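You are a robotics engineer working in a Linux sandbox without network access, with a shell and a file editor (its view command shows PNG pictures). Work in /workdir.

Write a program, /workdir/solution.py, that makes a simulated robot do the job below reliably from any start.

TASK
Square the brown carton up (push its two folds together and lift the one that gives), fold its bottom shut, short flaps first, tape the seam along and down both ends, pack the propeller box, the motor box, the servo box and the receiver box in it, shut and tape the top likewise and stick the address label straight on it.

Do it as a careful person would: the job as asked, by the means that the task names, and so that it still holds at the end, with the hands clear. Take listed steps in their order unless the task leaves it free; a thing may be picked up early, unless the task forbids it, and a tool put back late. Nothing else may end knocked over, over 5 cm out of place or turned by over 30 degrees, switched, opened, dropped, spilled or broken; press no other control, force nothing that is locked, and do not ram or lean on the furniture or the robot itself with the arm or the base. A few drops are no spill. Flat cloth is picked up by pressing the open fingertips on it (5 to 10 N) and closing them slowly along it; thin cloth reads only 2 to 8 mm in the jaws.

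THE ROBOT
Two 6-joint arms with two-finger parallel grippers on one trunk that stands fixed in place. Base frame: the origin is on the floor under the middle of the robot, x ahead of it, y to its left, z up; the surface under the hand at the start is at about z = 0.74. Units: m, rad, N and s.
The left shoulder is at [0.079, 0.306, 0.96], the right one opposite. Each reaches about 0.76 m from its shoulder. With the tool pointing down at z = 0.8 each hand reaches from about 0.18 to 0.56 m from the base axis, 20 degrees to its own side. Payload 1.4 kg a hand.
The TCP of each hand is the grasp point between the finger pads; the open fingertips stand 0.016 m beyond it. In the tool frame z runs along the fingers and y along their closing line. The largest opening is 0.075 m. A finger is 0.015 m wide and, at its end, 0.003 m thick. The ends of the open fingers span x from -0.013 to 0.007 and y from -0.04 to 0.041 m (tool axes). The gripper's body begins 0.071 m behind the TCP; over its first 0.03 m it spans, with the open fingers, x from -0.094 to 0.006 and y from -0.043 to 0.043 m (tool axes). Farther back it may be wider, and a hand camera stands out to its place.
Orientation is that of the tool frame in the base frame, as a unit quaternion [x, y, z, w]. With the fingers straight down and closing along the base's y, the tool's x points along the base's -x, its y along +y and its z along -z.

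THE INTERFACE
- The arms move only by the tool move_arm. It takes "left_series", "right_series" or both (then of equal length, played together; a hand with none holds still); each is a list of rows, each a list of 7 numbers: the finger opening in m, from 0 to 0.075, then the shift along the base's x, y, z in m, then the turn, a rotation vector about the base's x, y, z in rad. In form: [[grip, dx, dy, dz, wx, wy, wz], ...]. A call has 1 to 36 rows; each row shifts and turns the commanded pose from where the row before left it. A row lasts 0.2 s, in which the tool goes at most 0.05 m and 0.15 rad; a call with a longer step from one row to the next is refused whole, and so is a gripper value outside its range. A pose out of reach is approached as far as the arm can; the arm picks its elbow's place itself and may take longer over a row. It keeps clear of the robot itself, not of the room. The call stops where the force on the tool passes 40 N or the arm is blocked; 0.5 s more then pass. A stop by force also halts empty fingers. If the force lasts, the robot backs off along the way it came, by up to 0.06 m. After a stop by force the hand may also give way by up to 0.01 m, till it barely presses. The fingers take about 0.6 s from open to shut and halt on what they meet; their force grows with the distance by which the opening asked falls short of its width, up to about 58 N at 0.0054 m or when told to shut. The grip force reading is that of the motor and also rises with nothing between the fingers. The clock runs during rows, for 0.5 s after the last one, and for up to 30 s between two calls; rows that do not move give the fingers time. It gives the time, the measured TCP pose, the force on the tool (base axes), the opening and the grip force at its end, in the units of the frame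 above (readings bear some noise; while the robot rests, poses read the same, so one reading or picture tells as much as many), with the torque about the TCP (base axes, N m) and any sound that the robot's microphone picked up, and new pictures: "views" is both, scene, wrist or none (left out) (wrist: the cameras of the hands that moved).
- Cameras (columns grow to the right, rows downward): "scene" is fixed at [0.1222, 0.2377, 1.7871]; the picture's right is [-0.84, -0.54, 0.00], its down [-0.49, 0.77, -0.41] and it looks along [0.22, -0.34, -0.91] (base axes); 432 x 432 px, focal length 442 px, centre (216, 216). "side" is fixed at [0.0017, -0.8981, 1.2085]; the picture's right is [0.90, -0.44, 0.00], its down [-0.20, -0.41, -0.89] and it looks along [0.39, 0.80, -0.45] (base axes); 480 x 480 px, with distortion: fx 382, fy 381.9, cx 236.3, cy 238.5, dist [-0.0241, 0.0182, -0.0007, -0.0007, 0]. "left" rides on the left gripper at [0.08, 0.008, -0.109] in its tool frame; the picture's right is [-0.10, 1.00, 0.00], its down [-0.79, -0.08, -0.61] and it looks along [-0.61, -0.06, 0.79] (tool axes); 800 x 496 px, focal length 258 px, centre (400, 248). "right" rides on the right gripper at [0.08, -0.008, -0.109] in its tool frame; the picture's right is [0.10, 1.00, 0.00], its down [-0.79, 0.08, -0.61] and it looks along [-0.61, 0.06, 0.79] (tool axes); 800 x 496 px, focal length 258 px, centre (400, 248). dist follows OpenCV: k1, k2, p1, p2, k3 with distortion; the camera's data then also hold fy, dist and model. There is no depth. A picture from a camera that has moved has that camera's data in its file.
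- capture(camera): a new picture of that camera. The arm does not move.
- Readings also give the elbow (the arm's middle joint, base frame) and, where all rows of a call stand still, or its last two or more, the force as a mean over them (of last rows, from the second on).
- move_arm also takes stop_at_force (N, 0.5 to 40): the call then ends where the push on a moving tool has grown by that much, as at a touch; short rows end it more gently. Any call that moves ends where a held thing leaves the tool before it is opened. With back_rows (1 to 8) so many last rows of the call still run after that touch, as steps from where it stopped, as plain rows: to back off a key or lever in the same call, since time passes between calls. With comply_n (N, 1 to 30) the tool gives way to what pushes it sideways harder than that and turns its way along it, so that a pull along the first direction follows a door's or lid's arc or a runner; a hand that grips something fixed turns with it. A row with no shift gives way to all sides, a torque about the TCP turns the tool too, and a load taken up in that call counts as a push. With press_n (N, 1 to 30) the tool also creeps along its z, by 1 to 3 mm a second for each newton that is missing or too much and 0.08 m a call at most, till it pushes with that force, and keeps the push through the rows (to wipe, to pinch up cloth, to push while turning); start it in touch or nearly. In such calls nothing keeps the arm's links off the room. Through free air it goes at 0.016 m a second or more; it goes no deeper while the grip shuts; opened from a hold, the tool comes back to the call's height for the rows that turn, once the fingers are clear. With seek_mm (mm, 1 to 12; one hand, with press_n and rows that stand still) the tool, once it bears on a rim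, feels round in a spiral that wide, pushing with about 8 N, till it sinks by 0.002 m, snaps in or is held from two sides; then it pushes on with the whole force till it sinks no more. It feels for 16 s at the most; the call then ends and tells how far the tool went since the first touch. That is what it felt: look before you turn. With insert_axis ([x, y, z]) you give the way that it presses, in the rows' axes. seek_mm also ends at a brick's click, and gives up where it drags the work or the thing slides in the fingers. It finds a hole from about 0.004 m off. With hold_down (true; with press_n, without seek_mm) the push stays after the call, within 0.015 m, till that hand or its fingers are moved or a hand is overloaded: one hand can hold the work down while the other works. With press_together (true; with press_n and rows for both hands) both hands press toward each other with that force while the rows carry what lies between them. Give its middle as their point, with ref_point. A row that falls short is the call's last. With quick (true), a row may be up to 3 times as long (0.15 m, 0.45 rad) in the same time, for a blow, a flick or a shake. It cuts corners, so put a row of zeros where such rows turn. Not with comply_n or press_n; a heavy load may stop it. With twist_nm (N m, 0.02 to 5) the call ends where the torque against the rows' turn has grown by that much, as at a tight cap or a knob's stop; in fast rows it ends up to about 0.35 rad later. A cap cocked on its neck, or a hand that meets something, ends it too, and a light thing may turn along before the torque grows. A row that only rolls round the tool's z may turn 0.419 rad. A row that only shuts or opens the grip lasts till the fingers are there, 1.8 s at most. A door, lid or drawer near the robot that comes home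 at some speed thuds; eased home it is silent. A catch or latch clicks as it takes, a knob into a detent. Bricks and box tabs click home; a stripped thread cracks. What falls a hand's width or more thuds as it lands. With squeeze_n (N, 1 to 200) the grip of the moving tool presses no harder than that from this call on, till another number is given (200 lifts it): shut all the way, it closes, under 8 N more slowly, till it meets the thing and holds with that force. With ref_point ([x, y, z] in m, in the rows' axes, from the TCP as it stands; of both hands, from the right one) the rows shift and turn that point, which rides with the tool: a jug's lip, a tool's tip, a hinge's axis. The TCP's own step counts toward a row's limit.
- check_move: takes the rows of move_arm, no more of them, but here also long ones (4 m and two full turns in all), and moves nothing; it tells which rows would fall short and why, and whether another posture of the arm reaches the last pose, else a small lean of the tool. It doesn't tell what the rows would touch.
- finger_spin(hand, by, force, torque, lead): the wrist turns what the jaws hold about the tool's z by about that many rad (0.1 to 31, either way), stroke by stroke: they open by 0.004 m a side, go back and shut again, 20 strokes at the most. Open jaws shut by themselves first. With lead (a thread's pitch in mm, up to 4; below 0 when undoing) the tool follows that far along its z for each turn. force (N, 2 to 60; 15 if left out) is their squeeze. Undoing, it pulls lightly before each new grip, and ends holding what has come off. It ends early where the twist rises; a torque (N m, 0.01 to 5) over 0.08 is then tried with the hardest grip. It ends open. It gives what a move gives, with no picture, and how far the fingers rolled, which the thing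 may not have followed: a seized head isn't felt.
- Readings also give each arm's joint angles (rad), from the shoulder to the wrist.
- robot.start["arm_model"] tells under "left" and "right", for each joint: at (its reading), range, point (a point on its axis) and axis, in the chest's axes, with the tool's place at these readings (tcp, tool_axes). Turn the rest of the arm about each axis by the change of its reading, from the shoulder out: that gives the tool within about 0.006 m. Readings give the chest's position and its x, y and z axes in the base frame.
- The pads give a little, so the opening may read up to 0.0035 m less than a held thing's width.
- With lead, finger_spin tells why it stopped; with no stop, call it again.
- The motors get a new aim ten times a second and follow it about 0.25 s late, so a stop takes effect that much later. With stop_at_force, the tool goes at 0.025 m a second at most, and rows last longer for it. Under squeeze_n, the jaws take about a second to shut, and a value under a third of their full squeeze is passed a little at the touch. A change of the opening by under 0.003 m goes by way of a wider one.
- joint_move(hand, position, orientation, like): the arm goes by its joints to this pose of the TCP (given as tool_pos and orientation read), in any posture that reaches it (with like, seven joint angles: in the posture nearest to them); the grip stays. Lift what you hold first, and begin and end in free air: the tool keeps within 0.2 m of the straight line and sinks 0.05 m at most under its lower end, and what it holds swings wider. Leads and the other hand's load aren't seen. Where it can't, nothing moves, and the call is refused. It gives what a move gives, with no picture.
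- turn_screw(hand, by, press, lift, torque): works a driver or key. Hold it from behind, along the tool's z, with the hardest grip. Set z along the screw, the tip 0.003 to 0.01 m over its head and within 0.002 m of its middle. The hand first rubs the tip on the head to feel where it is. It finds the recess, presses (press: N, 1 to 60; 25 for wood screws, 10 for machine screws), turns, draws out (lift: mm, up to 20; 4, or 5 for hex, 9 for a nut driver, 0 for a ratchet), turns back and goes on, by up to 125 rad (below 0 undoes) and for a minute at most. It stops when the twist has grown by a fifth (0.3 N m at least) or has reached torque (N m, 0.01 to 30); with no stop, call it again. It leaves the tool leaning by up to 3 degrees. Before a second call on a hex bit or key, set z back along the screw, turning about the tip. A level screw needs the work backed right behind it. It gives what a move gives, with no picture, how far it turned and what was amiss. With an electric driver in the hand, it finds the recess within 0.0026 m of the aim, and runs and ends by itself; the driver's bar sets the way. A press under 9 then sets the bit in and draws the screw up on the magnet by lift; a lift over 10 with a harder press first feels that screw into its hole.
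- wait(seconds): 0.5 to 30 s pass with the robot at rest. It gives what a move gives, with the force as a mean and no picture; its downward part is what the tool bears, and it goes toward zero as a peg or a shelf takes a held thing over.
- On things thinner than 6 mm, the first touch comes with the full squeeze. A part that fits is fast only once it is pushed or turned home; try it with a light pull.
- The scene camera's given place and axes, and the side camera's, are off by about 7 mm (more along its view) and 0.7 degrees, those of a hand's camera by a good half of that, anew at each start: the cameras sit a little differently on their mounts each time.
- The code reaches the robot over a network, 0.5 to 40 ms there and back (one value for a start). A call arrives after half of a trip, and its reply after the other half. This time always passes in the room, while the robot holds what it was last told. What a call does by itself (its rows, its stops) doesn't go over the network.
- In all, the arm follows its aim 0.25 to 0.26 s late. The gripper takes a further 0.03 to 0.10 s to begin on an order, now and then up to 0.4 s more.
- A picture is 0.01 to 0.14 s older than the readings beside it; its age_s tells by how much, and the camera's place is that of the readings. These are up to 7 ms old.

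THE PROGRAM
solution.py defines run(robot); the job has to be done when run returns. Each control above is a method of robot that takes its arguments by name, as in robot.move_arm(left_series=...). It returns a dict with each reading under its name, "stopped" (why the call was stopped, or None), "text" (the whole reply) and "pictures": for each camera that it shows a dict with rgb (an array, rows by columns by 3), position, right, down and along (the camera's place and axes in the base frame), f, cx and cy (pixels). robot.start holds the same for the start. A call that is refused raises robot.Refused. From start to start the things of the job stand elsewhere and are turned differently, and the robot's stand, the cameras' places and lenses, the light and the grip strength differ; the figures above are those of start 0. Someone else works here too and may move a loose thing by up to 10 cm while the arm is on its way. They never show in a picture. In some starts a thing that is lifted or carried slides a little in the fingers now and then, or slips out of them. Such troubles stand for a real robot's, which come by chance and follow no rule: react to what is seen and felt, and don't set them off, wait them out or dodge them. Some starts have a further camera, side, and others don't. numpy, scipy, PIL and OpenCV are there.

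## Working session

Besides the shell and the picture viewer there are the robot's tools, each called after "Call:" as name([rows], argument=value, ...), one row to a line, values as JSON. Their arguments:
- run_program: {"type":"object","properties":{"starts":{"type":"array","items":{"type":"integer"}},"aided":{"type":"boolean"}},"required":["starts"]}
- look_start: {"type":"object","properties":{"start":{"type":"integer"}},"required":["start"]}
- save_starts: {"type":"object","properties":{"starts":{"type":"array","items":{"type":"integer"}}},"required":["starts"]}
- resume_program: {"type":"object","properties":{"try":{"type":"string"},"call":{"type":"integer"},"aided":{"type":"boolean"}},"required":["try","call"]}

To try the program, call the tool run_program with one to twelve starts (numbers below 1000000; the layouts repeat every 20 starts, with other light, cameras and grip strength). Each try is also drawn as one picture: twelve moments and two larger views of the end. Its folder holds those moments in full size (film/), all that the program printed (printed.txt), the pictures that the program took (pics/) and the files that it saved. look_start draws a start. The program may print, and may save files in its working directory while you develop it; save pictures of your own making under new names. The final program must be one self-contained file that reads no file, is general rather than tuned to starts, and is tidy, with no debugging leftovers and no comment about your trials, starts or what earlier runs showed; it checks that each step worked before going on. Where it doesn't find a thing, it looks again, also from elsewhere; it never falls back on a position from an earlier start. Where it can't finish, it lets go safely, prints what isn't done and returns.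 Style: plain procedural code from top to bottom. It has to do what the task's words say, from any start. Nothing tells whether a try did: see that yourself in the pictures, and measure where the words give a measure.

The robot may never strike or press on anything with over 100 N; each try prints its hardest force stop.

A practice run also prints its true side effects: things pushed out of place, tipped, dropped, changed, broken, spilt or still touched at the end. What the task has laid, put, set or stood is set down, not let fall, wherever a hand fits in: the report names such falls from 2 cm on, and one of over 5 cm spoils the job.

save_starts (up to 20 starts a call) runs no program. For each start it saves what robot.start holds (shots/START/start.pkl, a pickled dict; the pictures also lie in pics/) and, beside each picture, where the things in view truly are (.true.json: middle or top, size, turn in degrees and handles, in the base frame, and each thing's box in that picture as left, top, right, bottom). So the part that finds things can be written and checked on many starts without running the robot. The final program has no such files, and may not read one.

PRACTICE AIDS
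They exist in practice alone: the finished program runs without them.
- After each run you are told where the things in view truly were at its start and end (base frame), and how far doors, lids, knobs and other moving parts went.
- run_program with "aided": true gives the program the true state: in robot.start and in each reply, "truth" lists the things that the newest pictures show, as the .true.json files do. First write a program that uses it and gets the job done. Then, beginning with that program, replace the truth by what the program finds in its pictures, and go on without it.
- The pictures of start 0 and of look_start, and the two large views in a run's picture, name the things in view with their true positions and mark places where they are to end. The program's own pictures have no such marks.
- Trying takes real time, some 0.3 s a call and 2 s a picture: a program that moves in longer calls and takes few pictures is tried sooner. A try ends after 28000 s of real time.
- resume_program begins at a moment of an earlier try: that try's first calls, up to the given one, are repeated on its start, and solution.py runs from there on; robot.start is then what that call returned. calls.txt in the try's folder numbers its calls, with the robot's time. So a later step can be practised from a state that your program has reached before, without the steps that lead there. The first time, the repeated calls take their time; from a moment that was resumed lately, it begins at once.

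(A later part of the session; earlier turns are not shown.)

```bash
cd /workdir/dev; cat fit.py survey.py
```

```text
from body import *

LONG, WIDE, HIGH, BOARD, FLAP = 0.24, 0.17, 0.101, 0.0035, 0.085
CELL = 0.005
# Each colour's hue and its leeway in degrees, its least saturation, and the mix of red, green and blue that sets it off.
COLOURS = {"red": (6, 22, 0.35, (1, -1, 0)), "yellow": (80, 12, 0.6, (0, 1, -1)), "green": (140, 22, 0.2, (-1.5, 1.5, 0)),
           "blue": (238, 20, 0.2, (-1.5, 0, 1.5)), "orange": (58, 14, 0.52, (1, 0, -1))}


def ramp(x, a, b):
    return np.clip((x - a) / (b - a), 0, 1).astype(np.float32)


def table_grey(view):
    """The table's colour in this picture."""
    spots = np.array([[x, y, TABLE] for x in np.arange(0.22, 0.62, 0.01) for y in np.arange(-0.5, 0.2, 0.01)])
    px = project(view, spots[(spots - view["T"][:3, 3]) @ view["T"][:3, 2] > 0.03])
    c = sample(view["smooth"], px[((px > 0) & (px < np.array(view["rgb"].shape[1::-1]) - 1)).all(1)]) + 1
    c = c[(c[:, 1] > 0.8 * np.median(c[:, 1])) & (np.abs(np.log(c[:, 0] * c[:, 2] / c[:, 1] ** 2)) < 0.2) & (np.log(c[:, 0] / c[:, 2]) > -0.1)]
    warm = np.log(c[:, 0] / c[:, 2])
    return np.median(c[warm < np.percentile(warm, 10) + 0.15], 0)


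def tint(view, colour):
    """Two layers: how far each pixel differs from the table toward this colour, and how like the colour it is."""
    if colour not in view:
        lin = (view["smooth"] / view["grey"]).astype(np.float32)
        u, w = np.moveaxis(-np.diff(np.log(lin + 0.03)), -1, 0)
        strength, light = np.hypot(u, w), lin[..., 1]
        if colour == "brown":
            level = lin[..., 0] - lin[..., 2]
            like = ramp(u, 0.08, 0.16) * ramp(w, 0.08, 0.18) * ramp(w - u, -0.25, -0.1) * ramp(w - 2 * u, 0.45, 0.25) * ramp(level, 0.1, 0.2)
        elif colour == "white":
            level, like = light - 0.6, ramp(light, 1.05, 1.3) * ramp(strength, 0.2, 0.12)
        elif colour == "table":
            level, like = light, ramp(light, 0.55, 0.7) * ramp(light, 1.4, 1.25) * ramp(strength, 0.11, 0.07)
        else:
            hue, leeway, least, mix = COLOURS[colour]
            level = lin @ np.float32(mix)
            like = ramp(np.abs((np.degrees(np.arctan2(w, u)) - hue + 180) % 360 - 180), 1.5 * leeway, leeway) * ramp(strength, 0.8 * least, 1.2 * least)
        view[colour] = np.dstack([level, like])
    return view[colour]


def rim_samples(view, T, faces, hidden, step=7):
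    """Points on the outline of these quadrilaterals as seen from T: face, corner, and part of the way to the next."""
    scale = 3
    px = project(view, faces, T)
    front = (((faces - T[:3, 3]) @ T[:3, 2]) > 0.01).all(1)
    h, w = hidden.shape
    cover = np.zeros((h * scale, w * scale), np.uint8)
    for face, quad, whole in zip(faces, px, front):
        if not whole:
            fine = np.linspace(face, np.roll(face, -1, 0), 30).reshape(-1, 3)
            quad = project(view, fine[(fine - T[:3, 3]) @ T[:3, 2] > 0.01], T)
        if len(quad) > 2:
            cv2.fillConvexPoly(cover, cv2.convexHull(((quad + 0.5) * scale).astype(np.int32)), 1)
    picks = []
    for i, face in enumerate(faces):
        for k in range(4):
            n = int(np.clip(np.linalg.norm(px[i, k] - px[i, (k + 1) % 4]) / step, 2, 60))
            picks += [(i, k, t) for t in (np.arange(n) + 0.5) / n]
    picks = np.array(picks)
    i, k = picks[:, 0].astype(int), picks[:, 1].astype(int)
    P = rim_points(faces, picks)
    p = project(view, P, T)
    along = project(view, P + 1e-3 * (faces[i, (k + 1) % 4] - faces[i, k]), T) - p
    normal = along[:, ::-1] * [1, -1] / (np.linalg.norm(along, axis=1, keepdims=True) + 1e-12)
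    inward = project(view, P + 1e-2 * (faces[i].mean(1) - P), T) - p
    normal *= np.where((normal * inward).sum(1) > 0, -1, 1)[:, None]
    ok = ((P - T[:3, 3]) @ T[:3, 2] > 0.02) & ((p > 3) & (p < [w - 4, h - 4])).all(1)
    ok &= sample(cover, (p + 1.5 * normal + 0.5) * scale) == 0
    ok &= sample(cover, (p - 2 * normal + 0.5) * scale) == 1
    ok &= sample(hidden, p) == 0
    return picks[ok], p[ok], normal[ok]


def rim_points(faces, picks):
    i, k, t = picks[:, 0].astype(int), picks[:, 1].astype(int), picks[:, 2:]
    return faces[i, k] * (1 - t) + faces[i, (k + 1) % 4] * t


def find_rim(image, hidden, p, normal, reach):
    """Where, along each normal, the thing ends. image holds a colour contrast and how like the thing each pixel is."""
    d = np.arange(-reach - 3, reach + 3.01, 0.5)
    px = p[:, None] + d[:, None] * normal[:, None]
    level, like = np.moveaxis(sample(image, px), -1, 0)
    blind = (sample(hidden, px) > 0) | ((px < 1) | (px > np.array(hidden.shape[::-1]) - 2)).any(-1)
    n = len(d) - 12
    inside = sum(level[:, j:j + n] for j in (1, 2, 3, 4)) / 4
    outside = sum(level[:, j:j + n] for j in (8, 9, 10, 11)) / 4
    score = (inside - outside) / (np.abs(inside) + 0.1) * like[:, 2:2 + n] * ~(blind[:, :n] | blind[:, 12:])
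    best = (score * np.exp(-0.5 * (d[6:-6] / reach) ** 2)).argmax(1)
    rows = np.arange(len(p))[:, None]
    near = best[:, None] + np.arange(2, 11)
    slope = np.maximum(level[rows, near - 1] - level[rows, near + 1], 0) ** 2 + 1e-9
    return (slope * d[near]).sum(1) / slope.sum(1), ramp(score[rows[:, 0], best], 0.2, 0.45)


def fit_outline(scene, x, spread, views, reaches, colour):
    """Fit x so that the faces of scene(x) = (faces, camera poses) have the outline that the views show.

    Returns x, its covariance, and for each view the rim points expected and those found where expected."""
    start, x, spread = np.array(x, float), np.array(x, float), np.array(spread, float)
    for reach in reaches:
        faces, cameras = scene(x)
        found = []
        for view, T in zip(views, cameras):
            picks, p, normal = rim_samples(view, T, faces, view["hidden"])
            shift, weight = find_rim(tint(view, colour), view["hidden"], p, normal, reach) if len(p) else (np.zeros(0),) * 2
            found.append((picks, p + shift[:, None] * normal, normal, weight))

        def misses(x):
            faces, cameras = scene(x)
            return [((project(v, rim_points(faces, f[0]), T) - f[1]) * f[2]).sum(1) for v, T, f in zip(views, cameras, found)]

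        weight = np.concatenate([f[3] for f in found])
        now = np.concatenate(misses(x))
        J = np.column_stack([(np.concatenate(misses(x + 1e-3 * e)) - now) / 1e-3 for e in np.diag(spread)])
        step = np.zeros(len(x))
        for scale in (reach / 2, reach / 3, reach / 4, reach / 4):
            w = weight / (1 + ((now + J @ step) / scale) ** 2) ** 2 / max(1, reach / 4) ** 2
            H = J.T @ (w[:, None] * J) + np.eye(len(x))
            step = -np.linalg.solve(H, J.T @ (w * now) + (x - start) / spread)
        x = x + step * spread
    tally = np.array([(len(m), ((np.abs(m) < 1.5) & (f[3] > 0.3)).sum()) for m, f in zip(misses(x), found)])
    return x, np.linalg.inv(H) * np.outer(spread, spread), tally


def table_map(view, colour, cells):
    """How like this colour the picture is at these places, from -1 to 1, and 0 where it does not show them."""
    px = project(view, cells)
    known = ((cells - view["T"][:3, 3]) @ view["T"][:3, 2] > 0.03) & ((px > 1) & (px < np.array(view["rgb"].shape[1::-1]) - 2)).all(-1)
    return (2 * sample(tint(view, colour)[..., 1], px) - 1) * (known & (sample(view["hidden"], px) == 0))


def level_grid(middle, span, height):
    x, y = np.meshgrid(*[c + np.arange(-span, span, CELL) for c in middle[:2]], indexing="ij")
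    return np.dstack([x, y, np.full(x.shape, height)])


def match(views, colour, faces, near, span, yaws):
    """The place (x, y, yaw), within span of near, where the outline of these faces best covers the colour, and how well."""
    size = np.linalg.norm(faces[..., :2], axis=-1).max()
    half, band = int(size / CELL) + 14, min(0.025, 0.4 * size) / CELL
    cells = level_grid(near, span + half * CELL, TABLE + faces[..., 2].max())
    votes = [table_map(view, colour, cells) for view in views]
    allowed = (np.linalg.norm(cells[..., :2] - near[:2], axis=-1) < span) & (np.abs(cells[..., :2] - (0.42, -0.1)) < (0.36, 0.68)).all(-1)
    best = (-np.inf,)
    for yaw in yaws:
        points, score, shown = apply(frame(*near[:2], yaw), faces), 0, 0
        for view, vote in zip(views, votes):
            eye, cover = view["T"][:3, 3], np.zeros((2 * half + 1,) * 2, np.uint8)
            shadow = eye + (points - eye) * (cells[0, 0, 2] - eye[2]) / (points[..., 2:] - eye[2])
            for quad in (shadow[..., 1::-1] - near[1::-1]) / CELL + half:
                cv2.fillConvexPoly(cover, cv2.convexHull((16 * quad).astype(np.int32)), 1, shift=4)
            inside, outside = (cv2.distanceTransform(m, cv2.DIST_L2, 3) for m in (cover, 1 - cover))
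            kernel, ring = np.where(inside > band, 0.3, cover), (outside > 0) & (outside <= band)
            kernel = (kernel / kernel.sum() - ring / ring.sum()).astype(np.float32) / 2
            score = score + cv2.filter2D(vote, -1, kernel, borderType=cv2.BORDER_CONSTANT)
            shown = shown + cv2.filter2D(np.abs(vote), -1, np.abs(kernel), borderType=cv2.BORDER_CONSTANT)
        score = np.where(allowed, score / np.maximum(shown, 1) ** 0.5, -1)
        k = np.unravel_index(score.argmax(), score.shape)
        if score[k] > best[0]:
            best = (score[k], np.array([*cells[k][:2], yaw]))
    return best[::-1]


def fit_shape(views, colour, shape, x, spread):
    """Fit x so that the faces shape(x) have the outline that the views show, each camera being a little off.

    Returns x, the share of the outline in view that is found there, and how far x may be off."""
    n = len(x)
    slack = [[0.002] * 3 + [0.005] * 3 if view["camera"] in HANDS else [0.001] * 3 + [0.0005] * 3 for view in views]

    def scene(y):
        return shape(y[:n]), [view["T"] @ nudge(d) for view, d in zip(views, y[n:].reshape(-1, 6))]

    y, C, tally = fit_outline(scene, np.r_[x, np.zeros(6 * len(views))], np.r_[spread, np.ravel(slack)], views, (12, 8, 6, 4, 3, 2, 2), colour)
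    return y[:n], tally[:, 1].sum() / (tally[:, 0].sum() + 2), np.sqrt(np.diag(C))[:n]


def nudge(x):
    return pose(x[:3], turn(x[3:6]))
from fit import *
from motion import *

BEAM = cuboid((-0.07, -0.44, 0.79), (0.158, 0.44, 0.862))
POST = barrel((-0.047, 0, 0.86), (-0.047, 0, 1.7), 0.03)
TIPS = np.array([[0.005, -0.039, 0.015], [0.005, 0.039, 0.015]])


def look(camera, hide_loads=True):
    """A new picture with its corrected camera pose and a mask of the robot."""
    return seen(camera, S["robot"].capture(camera=camera)["pictures"][camera], hide_loads)


def seen(camera, picture, hide_loads=True):
    view = view_of(picture)
    view["camera"] = camera
    view["T"] = measured(camera) @ S["mount"][camera] if camera in HANDS else S["mount"][camera]
    view["grey"] = S["grey"][camera] if camera in S["grey"] else table_grey(view)
    others = [p for h in HANDS if h != camera for p in arm_parts(h, measured(h), gap(h))]
    loads = [apply(measured(h), cuboid(b[:3] - b[3], b[:3] + b[3])) for h in HANDS for b in S["load"][h]]
    view["hidden"] = paint(view, others + loads * hide_loads + [BEAM, POST], 16 if camera in HANDS else 5)
    if camera in HANDS:
        view["read"] = as_read(camera)
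        view["hidden"] |= paint(view, [apply(measured(camera), p) for p in hand_parts(camera, gap(camera))[:6]], 14)
    return view


def flat_faces():
    """The upper layer of the flat carton. Its middle is the origin, y points to the left fold, x to the top flaps."""
    left, slot = (LONG + WIDE) / 2 + 0.0016, (LONG - WIDE) / 2

    def quad(y0, y1, x0, x1):
        return [[x, y, np.interp(y, [slot, left], [0.0135, 0.007])] for x, y in ((x0, y0), (x0, y1), (x1, y1), (x1, y0))]

    faces = [quad(slot, left, -0.047, 0.047), quad(-left, slot, -HIGH / 2, HIGH / 2)]
    for s in (-1, 1):
        faces += [quad(slot + 0.0033, left - 0.0037, s * 0.047, s * 0.1358), quad(0.0037 - left, slot - 0.0033, s * HIGH / 2, s * 0.1358)]
    return np.array(faces)


def find_flat(view):
    place = match([view], "brown", flat_faces(), np.array([0.4, -0.1, 0]), 0.4, np.radians(np.arange(-45, 46, 3)))[0]
    return fit_outline(lambda x: (apply(frame(*x), flat_faces()), [view["T"]]), place, [0.02, 0.02, 0.1], [view], (6, 4, 3, 2), "brown")[0]


def sweep(hand, q0, q1, pace=1):
    """The rows that take the arm from one set of joint angles to another."""
    fine = [links(hand, q0 + s * (q1 - q0))[-1] for s in np.linspace(0, 1, 13)]
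    n = int(np.ceil(12 * max(max(d / 0.046, a / 0.14) for d, a in map(apart, fine, fine[1:])) / pace)) or 1
    return [links(hand, q0 + s * (q1 - q0))[-1] for s in np.arange(1, n + 1) / n]


def parking(hand):
    return pose([0.27, 0.42 if hand == "left" else -0.5, 0.98], aim([0.15, 0, -1], -X))


def viewpoints(hand, K, count):
    """Joint angles, as unlike as may be, from which the hand's camera sees the flat carton at K, with free ways between them."""
    def roomy(T):
        P = np.vstack(arm_parts(hand, T, OPEN)[:-2])
        return (P[:, 2].min() > 0.845 and apply(inv(K), P)[:, 0].max() < 0.24 and np.maximum(P[:, 0] - 0.19, P[:, 2] - 0.9).min() > 0
                and np.hypot(P[:, 0] + 0.047, P[:, 1]).min() > 0.14 and (P[:, 1].max() < 0.24 if hand == "right" else P[:, 1].min() > -0.32))

    chance, pool = np.random.default_rng(0), []
    for _ in range(2500):
        d = chance.uniform([-0.25, -0.33, 0.19], [0.15, 0.33, 0.42])
        R = aim(-d, Y) @ rot(Z, chance.uniform(0, 360)) @ rot(X, chance.uniform(-30, 0)) @ rot(Y, chance.uniform(-25, 25))
        T = pose(K[:3, 3] + d, R) @ inv(S["mount"][hand])
        q, room = joints(hand, T)
        if np.linalg.norm(d) < 0.45 and room > 0.12 and roomy(T):
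            pool.append(q)
    home = joints(hand, parking(hand))[0]
    pool, chosen = np.array(pool), []
    while len(chosen) < count and len(pool):
        spread = np.min([np.linalg.norm((pool - q) * [2, 2, 2, 1, 1.3, 0.5], axis=1) for q in chosen or [home]], 0)
        k = spread.argmax() if chosen else spread.argmin()
        if all(roomy(links(hand, q + s * (pool[k] - q))[-1]) for q in chosen + [home] for s in (0.3, 0.7)):
            chosen.append(pool[k])
        pool = np.delete(pool, k, 0)
    order = [home]
    while chosen:
        order.append(chosen.pop(np.argmin([np.abs(q - order[-1]).max() for q in chosen])))
    return order[1:]


def sight(view, place):
    """The camera's pose relative to the flat carton, with its covariance, or None if the outline does not fit."""
    faces = flat_faces()
    T = inv(frame(*match([view], "brown", faces, place, 0.13, place[2] + np.radians(np.arange(-15, 16, 3)))[0])) @ view["T"]
    wide = view["camera"] in HANDS
    x, C, tally = fit_outline(lambda x: (faces, [T @ nudge(x)]), np.zeros(6), [0.03] * 3 + [0.1 if wide else 0.03] * 3, [view],
                              (24, 18, 12, 8, 5, 3, 3, 2) if wide else (4, 3, 2, 2), "brown")
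    if tally[0, 1] > max(30, 0.6 * tally[0, 0]):
        return view["camera"], view.get("read"), T @ nudge(x), C


def fingertips(hand, views):
    """Where the corners of the open fingertips show in the hand's camera, or None."""
    red = np.percentile([v["rgb"][..., 0] for v in views], 75, axis=0).astype(np.float32)
    tips = []
    for u, v in project(views[0], TIPS, S["mount"][hand]):
        x0, y0 = int(u) - 28, int(v) - 32
        patch = cv2.resize(red[y0:y0 + 64, x0:x0 + 56], None, fx=4, fy=4, interpolation=cv2.INTER_CUBIC)
        dark, light = np.percentile(patch[-40:], 15), np.median(patch[:40])
        if light < 1.8 * dark:
            return None
        labels = cv2.connectedComponents((patch < 0.45 * dark + 0.55 * light).astype(np.uint8))[1]
        ys, xs = np.nonzero(labels == np.bincount(labels[-1][labels[-1] > 0]).argmax())
        if ys.min() < 8:
            return None
        tips.append([x0 + (xs[ys < ys.min() + 8].mean() + 0.5) / 4 - 0.5, y0 + ys.min() / 4 - 0.5])
    return views[0], np.array(tips)


def calibrate(sightings, tips, place, mounts):
    """Fit the arms' errors, the cameras' mounts and the carton's place to the sightings."""
    cameras = (*HANDS, "scene")
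    spread = np.r_[[0.1, 0.1, 0.3], [0.015, 0.015, 0.02, 0.045, 0.03, 0.05, 0.005, 0.005, 0.005] * 2,
                   ([0.004] * 3 + [0.007] * 3) * 2, [0.008] * 3 + [0.012] * 3]
    slack = np.diag([0.0012] * 3 + [0.005] * 3) ** 2
    whiten = [np.linalg.inv(np.linalg.cholesky(C + slack * (c in HANDS))) for c, _, _, C in sightings]
    middle = {h: pose([0.33, BASE[h][1] / 2, 0.87], aim(-Z, -X)) for h in HANDS}

    def split(y):
        x = y * spread
        error = {h: np.r_[e[:6], e[6:] + (middle[h] - truly(h, middle[h], e))[:3, 3] + e[6:]] for h, e in zip(HANDS, x[3:21].reshape(2, 9))}
        return place + x[:3], error, {c: mounts[c] @ nudge(n) for c, n in zip(cameras, x[21:].reshape(3, 6))}

    def misses(y):
        at, error, mount = split(y)
        out = []
        for (c, read, T, _), W in zip(sightings, whiten):
            D = inv(frame(*at) @ T) @ (truly(c, read, error[c]) @ mount[c] if c in HANDS else mount[c])
            out.append(W @ np.r_[D[:3, 3], rotvec(D[:3, :3])])
        out += [(project(t[0], TIPS, mount[h]) - t[1]).ravel() / 1.2 for h, t in tips.items() if t]
        return np.concatenate(out + [y])

    y = np.zeros(len(spread))
    for step in range(4):
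        r = misses(y)
        if step < 2:
            J = np.column_stack([(misses(y + 1e-3 * e) - r) / 1e-3 for e in np.eye(len(y))])
        misfit = np.sqrt((r[:6 * len(sightings)].reshape(-1, 6) ** 2).mean(1))
        weight = np.ones(len(r))
        weight[:6 * len(sightings)] = np.repeat(1 / np.sqrt(1 + (step > 0) * (misfit / 2) ** 4), 6)
        y -= np.linalg.lstsq(J * weight[:, None], r * weight, rcond=None)[0]
    at, S["error"], mount = split(y)
    S["mount"].update(mount)
    return at, misfit


def table_edges(views, place):
    """The lines that bound the grey table round the flat carton, as rows (nx, ny, offset)."""
    cells = level_grid(place, 0.6, TABLE)
    grey = (sum(table_map(view, "table", cells) for view in views) > 0.3) & (cells[..., 0] < 0.72)
    own = (np.abs(apply(inv(frame(*place)), cells)[..., :2]) < (0.145, 0.215)).all(-1)
    labels = cv2.connectedComponents(cv2.morphologyEx((grey | own).astype(np.uint8), cv2.MORPH_OPEN, np.ones((5, 5))))[1]
    return ConvexHull(cells[labels == np.median(labels[own])][:, :2]).equations


def survey():
    """Look at the flat carton from many sides to learn how the arms and cameras truly stand. Gives the carton's place."""
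    mounts = dict(S["mount"])
    go_both([parking("left")], [parking("right")], {h: OPEN for h in HANDS})
    scene = look("scene")
    S["grey"]["scene"] = scene["grey"]
    guess = place = find_flat(scene)
    sightings, tips, views = [s for s in [sight(scene, place)] if s], {}, [scene]
    for hand in HANDS:
        own = []
        for q in viewpoints(hand, frame(*place), 8):
            play({hand: sweep(hand, joints(hand, aimed(hand))[0], q)})
            own.append(look(hand))
            found = sight(own[-1], place)
            if found:
                sightings.append(found)
                place = calibrate(sightings, tips, guess, mounts)[0]
        S["grey"][hand] = np.median([v["grey"] for v in own], 0)
        tips[hand] = fingertips(hand, own)
        views += own
        play({hand: sweep(hand, joints(hand, aimed(hand))[0], joints(hand, parking(hand))[0])})
    place, misfit = calibrate(sightings, tips, guess, mounts)
    good = [s[0] for s, m in zip(sightings, misfit) if m < 3]
    moved = np.linalg.norm((find_flat(dict(look("scene"), T=scene["T"])) - guess) * (1, 1, 0.2))
    DBG[0]("survey", place, misfit, moved)
    if min(good.count(hand) for hand in HANDS) < 4 or moved > 0.006:
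        S["error"], S["mount"] = {h: np.zeros(9) for h in HANDS}, mounts
        raise Trouble("the pictures of the flat carton do not agree")
    for view in views:
        c = view["camera"]
        view["T"] = truly(c, view["read"], S["error"][c]) @ S["mount"][c] if c in HANDS else S["mount"][c]
    S["edges"] = table_edges(views, place)
    return place
```

```bash
cd /workdir/dev; cat plan.py see.py
```

```text
from survey import *

MARGIN = 0.025
FINGER = np.array([[-0.0025, 0.002, 0.009, 0.008], [-0.005, 0.004, -0.005, 0.011], [-0.003, 0.006, -0.022, 0.011], [-0.022, 0.006, -0.024, 0.012],
                   *[[x, 0.01, -0.043, 0.012] for x in (-0.004, -0.022, -0.04)], *[[x, 0.008, -0.062, 0.014] for x in np.linspace(-0.085, -0.004, 5)]])
PALM = np.array([*[[x, y, -0.08, 0.021] for x in (-0.06, -0.03) for y in (-0.025, 0, 0.025)], *[[-0.0445, 0, z, 0.033] for z in (-0.11, -0.14, -0.17)],
                 [0.092, 0, -0.123, 0.027], *[[x, 0, -0.13, 0.012] for x in (0.005, 0.03, 0.055)]])
GIRTH = np.r_[0.033, 0.035, 0.035, [0.042] * 8]


def block(T, lo, hi):
    """A box to keep clear of, given by two corners in the frame T."""
    return inv(T @ pose(np.add(lo, hi) / 2)), np.abs(np.subtract(hi, lo)) / 2


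def balls(hand, q, opening):
    """Middles and radii of spheres that cover the arm, the hand and what it holds."""
    shoulder, elbow, first, second, T = links(hand, q)
    finger = FINGER + [0, opening / 2, 0, 0]
    own = np.vstack([finger, finger * [1, -1, 1, 1], PALM, S["load"][hand]])
    out = np.cross(unit(second - first), [-np.sin(q[0]), np.cos(q[0]), 0])
    arm = [second, second + 0.06 * out, (first + second) / 2, *np.linspace(first, elbow, 6), *np.linspace(elbow, shoulder, 4)[1:3]]
    return np.vstack([apply(T, own[:, :3]), arm]), np.r_[own[:, 3], GIRTH]


def corners_of(blocks):
    return [apply(inv(T), cuboid(-half, half)) for T, half in blocks]


def clearance(blocks):
    """A function that tells how far points stay from these blocks."""
    frames, halves = np.array([b[0][:3] for b in blocks]), np.array([b[1] for b in blocks])

    def distance(points):
        d = np.abs((points @ frames[:, :, :3].reshape(-1, 3).T).reshape(len(points), -1, 3) + frames[:, :, 3]) - halves
        return (np.linalg.norm(np.maximum(d, 0), axis=2) + np.minimum(d.max(2), 0)).min(1)

    return distance


def world_without(*names):
    return [b for name, blocks in S["world"].items() if name not in names for b in blocks]


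def gauge(hand, ignore=()):
    """A function that tells how far the arm's spheres stay from the things known, the other arm and its own upper arm."""
    other, from_things = HANDS[hand == "left"], clearance(world_without(*ignore))
    centres, sizes = balls(other, joints(other, aimed(other))[0], gap(other))

    def distance(points, radii):
        d = from_things(points)
        if other not in ignore:
            d = np.minimum(d, (np.linalg.norm(points[:, None] - centres, axis=2) - sizes).min(1))
        upper = np.vstack([points[-3:], BASE[hand], BASE[hand] - 0.06 * Z])
        d[:-10] = np.minimum(d[:-10], np.linalg.norm(points[:-10, None] - upper, axis=2).min(1) - 0.05)
        return d - radii

    return distance


def way(hand, q0, q1, opening):
    """Joint angles that lead from q0 to q1 clear of everything, or None."""
    distance = gauge(hand)
    ends = [(p, distance(p, r)) for p, r in (balls(hand, q, opening) for q in (q0, q1))]
    lever = np.array([0.5, 0.5, 0.45, 0.25, 0.2, 0.12]) + 0.2 * bool(len(S["load"][hand]))

    def free(a, b):
        s, length = 0, np.linalg.norm((b - a) * lever) + 1e-9
        while True:
            p, r = balls(hand, a + s * (b - a), opening)
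            need = np.min([d - 0.002 + 0.15 * np.linalg.norm(p - at, axis=1) for at, d in ends], 0)
            spare = (distance(p, r) - np.minimum(need, MARGIN)).min()
            if spare < 0 or s == 1:
                return spare >= 0
            s = min(1, s + (0.01 + spare) / length)

    if ends[1][1].min() < -0.03:
        return None
    if free(q0, q1):
        return [q0, q1]
    chance, trees, found = np.random.default_rng(0), [[[q0]], [[q1]]], []
    for i in range(1500):
        mine, others = trees[i % 2], trees[1 - i % 2]
        q = mine[chance.integers(len(mine))][-1] + chance.normal(0, chance.uniform(0.01, 0.1), 6) / lever
        q = np.clip(q, LIMITS[:, 0] + [0, 0, 0.5, 0, 0, 0] + 0.03, LIMITS[:, 1] - 0.03)
        a, b = (min(tree, key=lambda path: np.linalg.norm((path[-1] - q) * lever)) for tree in (mine, others))
        if free(a[-1], q):
            mine.append(a + [q])
            if free(q, b[-1]):
                found.append((a + [q] + b[::-1])[::1 - 2 * (i % 2)])
        if len(found) > 3 or (found and i > 400):
            break
    if not found:
        return None
    path = min(found, key=lambda p: np.linalg.norm(np.diff(p, axis=0) * lever, axis=1).sum())
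    for _ in range(2):
        path, short = [a + s * (b - a) for a, b in zip(path, path[1:]) for s in (0, 0.5)] + path[-1:], []
        while len(path) > 1:
            short.append(path[0])
            path = path[next((k for k in range(len(path) - 1, 1, -1) if free(path[0], path[k])), 1):]
        path = (short + path)[::-1]
    return path


def travel(hand, T, grip=None):
    """Take the hand through free air to this pose."""
    q, room = joints(hand, T)
    path = way(hand, joints(hand, aimed(hand))[0], q, max(gap(hand), grip or 0)) if room > -0.05 else None
    require(path, f"the {hand} hand finds no free way")
    rows = [row for a, b in zip(path, path[1:]) for row in sweep(hand, a, b, 0.7 if len(S["load"][hand]) else 1)]
    play({hand: rows}, None if grip is None else {hand: grip})


def hover(hand, T, grip=None):
    """Travel to this pose and settle there. Gives the hand's lead."""
    travel(hand, T, grip)
    return settle({hand: T})[hand]


def park(*hands):
    for hand in hands:
        if max(apart(aimed(hand), parking(hand))) > 0.03:
            travel(hand, parking(hand))


def furnish(K):
    """Note the table, the robot's stand and the leaflet behind the place where the flat carton lies."""
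    S["world"]["table"] = [block(np.eye(4), (-1, -2, 0.5), (2, 2, TABLE))]
    S["world"]["room"] = [block(np.eye(4), BEAM[0], BEAM[-1]), block(np.eye(4), (-0.08, -0.03, 0.8), (-0.015, 0.03, 1.8)),
                          block(K @ pose([0.255, 0, 0], rot(Y, 18)), (0, -0.3, 0), (0.2, 0.3, 0.36))]


def axes(azimuth, lean, roll=0):
    """Tool axes with the fingers leaning from straight down toward this azimuth. With no roll the camera is behind them."""
    return rot(Z, azimuth) @ rot(Y, -lean) @ aim(-Z, -X) @ rot(Z, roll)
from plan import *

BOXES = {"propeller box": ("yellow", (0.14, 0.036, 0.034)), "motor box": ("red", (0.052, 0.052, 0.04)),
         "servo box": ("blue", (0.066, 0.042, 0.036)), "receiver box": ("green", (0.072, 0.044, 0.026))}
ROLL, ROLLER, HANDLE = np.array([0.033, 0.0096, 0]), np.array([0.138, -0.0525, 0]), -0.0178
GUN_HEIGHT, LABEL_HEIGHT = 0.029, 0.075
END = LONG / 2 + BOARD
SIDES = (-X, X, Y, -Y)


def box_corners(size):
    return np.multiply(size, (-0.5, -0.5, 0)), np.multiply(size, (0.5, 0.5, 1))


def box_faces(lo, hi):
    return cuboid(lo, hi)[[[0, 1, 3, 2], [4, 5, 7, 6], [0, 1, 5, 4], [2, 3, 7, 6], [0, 2, 6, 4], [1, 3, 7, 5]]]


def gun_faces():
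    """The red parts of the gun, its handle and hub. x runs along the handle toward the roll, z up from the lying gun's middle."""
    hub = ROLL + 0.025 * Z
    rim = [hub + rot(Z, a) @ (0.0357 * X) for a in range(0, 361, 15)]
    return np.vstack([box_faces((-0.1535, HANDLE - 0.0098, -0.013), (-0.026, HANDLE + 0.0098, 0.013)), [[hub, *rim[k:k + 3]] for k in range(0, 24, 2)]])


def label_faces():
    """The label round its middle. x runs away from the tab that stands out of the feeder."""
    return np.array([[[-0.057, -0.038, 0], [0.057, -0.038, 0], [0.057, 0.038, 0], [-0.057, 0.038, 0]]])


def thing_blocks(name, T, size=None):
    """What a thing takes up when it lies on the table at T."""
    if name in BOXES:
        return [block(T, *box_corners(size))]
    if name == "label":
        return [block(T, (-0.034, -0.06, 0), (0.088, 0.06, LABEL_HEIGHT)), block(T, (-0.057, -0.038, LABEL_HEIGHT - 0.002), (0, 0.038, LABEL_HEIGHT))]
    return [block(T, (-0.022, -0.045, 0), (0.087, 0.064, 0.058)), block(T, (0.06, -0.066, 0), (0.153, 0, 0.056)),
            block(T, (-0.154, HANDLE - 0.011, 0), (-0.02, HANDLE + 0.011, 0.046))]


def note(name, T, size=None):
    S["things"][name] = T, size
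    S["world"][name] = thing_blocks(name, T, size)


def spot(name, views, near, span):
    """Look for a thing on the table in these views, within span of near. Notes it and tells whether it is there."""
    if name in BOXES:
        colour, (a, b, c) = BOXES[name]
        sizes = sorted({(a, b, c), (a, c, b), (b, c, a)}, key=lambda size: size != S["things"].get(name, (None, (a, b, c)))[1])
        shapes = [(box_faces(*box_corners(size)), size, range(-45, 45, 15) if size[0] == size[1] else range(-90, 90, 15)) for size in sizes if size[2] < 0.08]
    elif name == "label":
        colour, shapes = "white", [(label_faces() + LABEL_HEIGHT * Z, None, range(-80, 81, 10))]
    else:
        colour, shapes = "red", [(gun_faces() + GUN_HEIGHT * Z, None, range(-180, 180, 10))]
    alike = corners_of(S["world"].get({"motor box": "gun", "gun": "motor box"}.get(name), []))
    views = [dict(view, hidden=view["hidden"] | paint(view, alike, 3)) for view in views]
    found = []
    for faces, size, yaws in shapes:
        yaws = np.radians(yaws) + near[2]
        place, score = match(views, colour, faces, match(views, colour, faces, near, span, yaws)[0], 0.03, yaws)
        place, share, doubt = fit_shape(views, colour, lambda x: apply(frame(*x), faces), place, [0.02, 0.02, 0.3])
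        DBG[0]("spot", name, place, score, share, doubt)
        if score > 0.35 and share > 0.55 and (doubt < (0.004, 0.004, 0.08)).all():
            found.append((share - 0.15 * bool(found), frame(*place), size))
        if share > 0.7:
            break
    if found:
        note(name, *max(found, key=lambda f: f[0])[1:])
    return bool(found)


def vantage(hand, target, distance, elsewhere=0, facing=Z):
    """A pose from which the hand's camera sees the target, which faces that way."""
    chance, clear, home = np.random.default_rng(elsewhere), gauge(hand), joints(hand, parking(hand))[0]
    now, best = (aimed(hand) @ S["mount"][hand])[:3, 3], (-np.inf, parking(hand))
    for azimuth, slope, roll, down, far in chance.uniform([0, 20, 0, 5, 0.85], [360, 60, 360, 25, 1.25], (400, 5)):
        d = rot(Z, azimuth) @ rot(Y, slope) @ Z * distance * far
        if unit(d) @ facing > 0.45 and np.linalg.norm(target + d - now) > 0.12 * bool(elsewhere):
            T = pose(target + d, aim(-d, Z) @ rot(Z, roll) @ rot(X, -down)) @ inv(S["mount"][hand])
            q, room = joints(hand, T)
            if room > 0.15:
                score = min(clear(*balls(hand, q, OPEN)).min(), 0.06) - 0.006 * np.linalg.norm(q - home)
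                best = max(best, (score, T), key=lambda b: b[0])
    return best[1]


def find(names, near):
    """Look for these things round a place, and again from elsewhere and farther off till they are found."""
    for k, side in enumerate((0, 0, 0.2, -0.2, 0.45, -0.45)):
        target = np.array([near[0], np.clip(near[1] + side, -0.6, 0.4), TABLE])
        hand = HANDS[int(target[1] < -0.08)]
        travel(hand, vantage(hand, target, 0.3 + 0.02 * k, k))
        views = [look(hand)]
        park(hand)
        views.insert(0, look("scene"))
        names = [name for name in names if not spot(name, views, np.r_[target[:2], 0], 0.3)]
        if not names:
            return
    raise Trouble(f"the {names[0]} is not found")


def carton_faces(x):
    """The carton's walls and flaps. x holds its place, its shear, the angles of its upper and its lower flaps, and whether it lies.

    The flaps come in the order near, far, left, right. A lying carton has its upper flaps away from the robot."""
    faces, lying = [], round(x[12])
    for n, upper, lower in zip(SIDES, x[4:8], x[8:12]):
        middle, edge = n * (WIDE / 2 + BOARD, END, 0), np.abs(n[[1, 0, 2]]) * (WIDE / 2 + BOARD, END, 0)
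        faces.append([middle + s * edge + z * HIGH / 2 * Z for s, z in ((-1, -1), (1, -1), (1, 1), (-1, 1))])
        for s, angle in ((1, upper), (-1, lower)):
            root, out = middle + s * (HIGH / 2 + BOARD * np.sin(angle) * abs(n[0])) * Z, FLAP * (s * np.cos(angle) * Z - np.sin(angle) * n)
            faces.append([root - 0.96 * edge, root + 0.96 * edge, root + 0.96 * edge + out, root - 0.96 * edge + out])
    faces = np.array(faces) @ np.array([[np.cos(x[3]), np.sin(x[3]), 0], Y, Z]) * (1, 1 - 0.026 * np.sin(x[3]) ** 2, 1)
    middle = WIDE / 2 * np.cos(x[3]) + BOARD if lying else rim_height(x) - HIGH / 2
    return apply(frame(*x[:3]) @ pose(middle * Z, rot(Y, 90 * lying)), faces)


def rim_height(x):
    return HIGH + (BOARD if x[8] > 0.8 else FLAP)


def carton_frame():
    """The carton's frame on the table, and the height of its upper hinges when it stands."""
    return frame(*S["carton"][:3]), rim_height(S["carton"])


def shear():
    return np.degrees(S["carton"][3])


def flaps():
    return np.degrees(S["carton"][4:8])


def lying():
    return S["carton"][12] > 0.5


def expect(place=None, shear=None, upper=None, lower=None, lying=None):
    """Change what is believed of the carton (angles in degrees), and what it takes up."""
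    x = S["carton"] = S["carton"].copy()
    for part, value, scale in ((x[:3], place, 1), (x[3:4], shear, DEGREE), (x[4:8], upper, DEGREE), (x[8:12], lower, DEGREE), (x[12:], lying, 1)):
        part[:] = part if value is None else np.multiply(value, scale)
    S["guesses"].insert(0, x)
    S["world"]["carton"] = [block(pose(q.mean(0), aim(np.cross(q[1] - q[0], q[3] - q[0]), q[1] - q[0])), -half, half)
                            for q in carton_faces(x) for half in [np.r_[np.linalg.norm(q[[1, 3]] - q[0], axis=1), BOARD] / 2]]


def fit_carton(views, x, search):
    """Fit the carton to these views, beginning at x or, with search, at the place round it that suits the first view best."""
    shut = np.abs(x[4:12] - np.pi / 2) < 0.02
    spread = np.r_[0.03, 0.03, 0.2, (0.3 if shut.any() else 10) * DEGREE, np.where(shut, 0.1, [12] * 4 + [2] * 4) * DEGREE, 0.001]
    if search:
        faces = carton_faces(np.r_[0, 0, 0, x[3:]]) - TABLE * Z
        x = np.r_[match(views[:1], "brown", faces, x[:3], 0.18, x[2] + np.radians(np.arange(-42, 43, 6)))[0], x[3:]]
    return fit_shape(views, "brown", carton_faces, x, spread)


def see_carton():
    """Measure the carton from three sides, and tell which of the states expected of it since the last look it is in. Gives the views."""
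    for k in range(3):
        for hand in HANDS:
            travel(hand, vantage(hand, np.r_[S["carton"][:2], TABLE + 0.08], 0.38, k))
        views, best = [look(hand) for hand in HANDS], (None, 0)
        park(*HANDS)
        views.insert(0, look("scene"))
        for search in (False, True):
            for x in S["guesses"]:
                if best[1] < 0.85 - 0.1 * search:
                    fit = fit_carton(views, x, search)
                    DBG[0]("guess", x, *fit)
                    best = fit if fit[1] > best[1] + 0.03 else best
        DBG[0]("carton", *best)
        if best[1] > 0.55:
            S["carton"], S["guesses"] = best[0], []
            expect()
            return views
    raise Trouble("the carton is not found as it should be")


def check_unmoved():
    """Make sure that no bare table shows where the carton should be."""
    view = look("scene")
    inside = cv2.erode(paint(view, carton_faces(S["carton"])), np.ones((5, 5))) > view["hidden"]
    bare = cv2.morphologyEx((inside & (tint(view, "table")[..., 1] > 0.5)).astype(np.uint8), cv2.MORPH_OPEN, np.ones((3, 3))).sum()
    DBG[0]("bare", bare)
    require(bare < 80, "the carton has moved")
```

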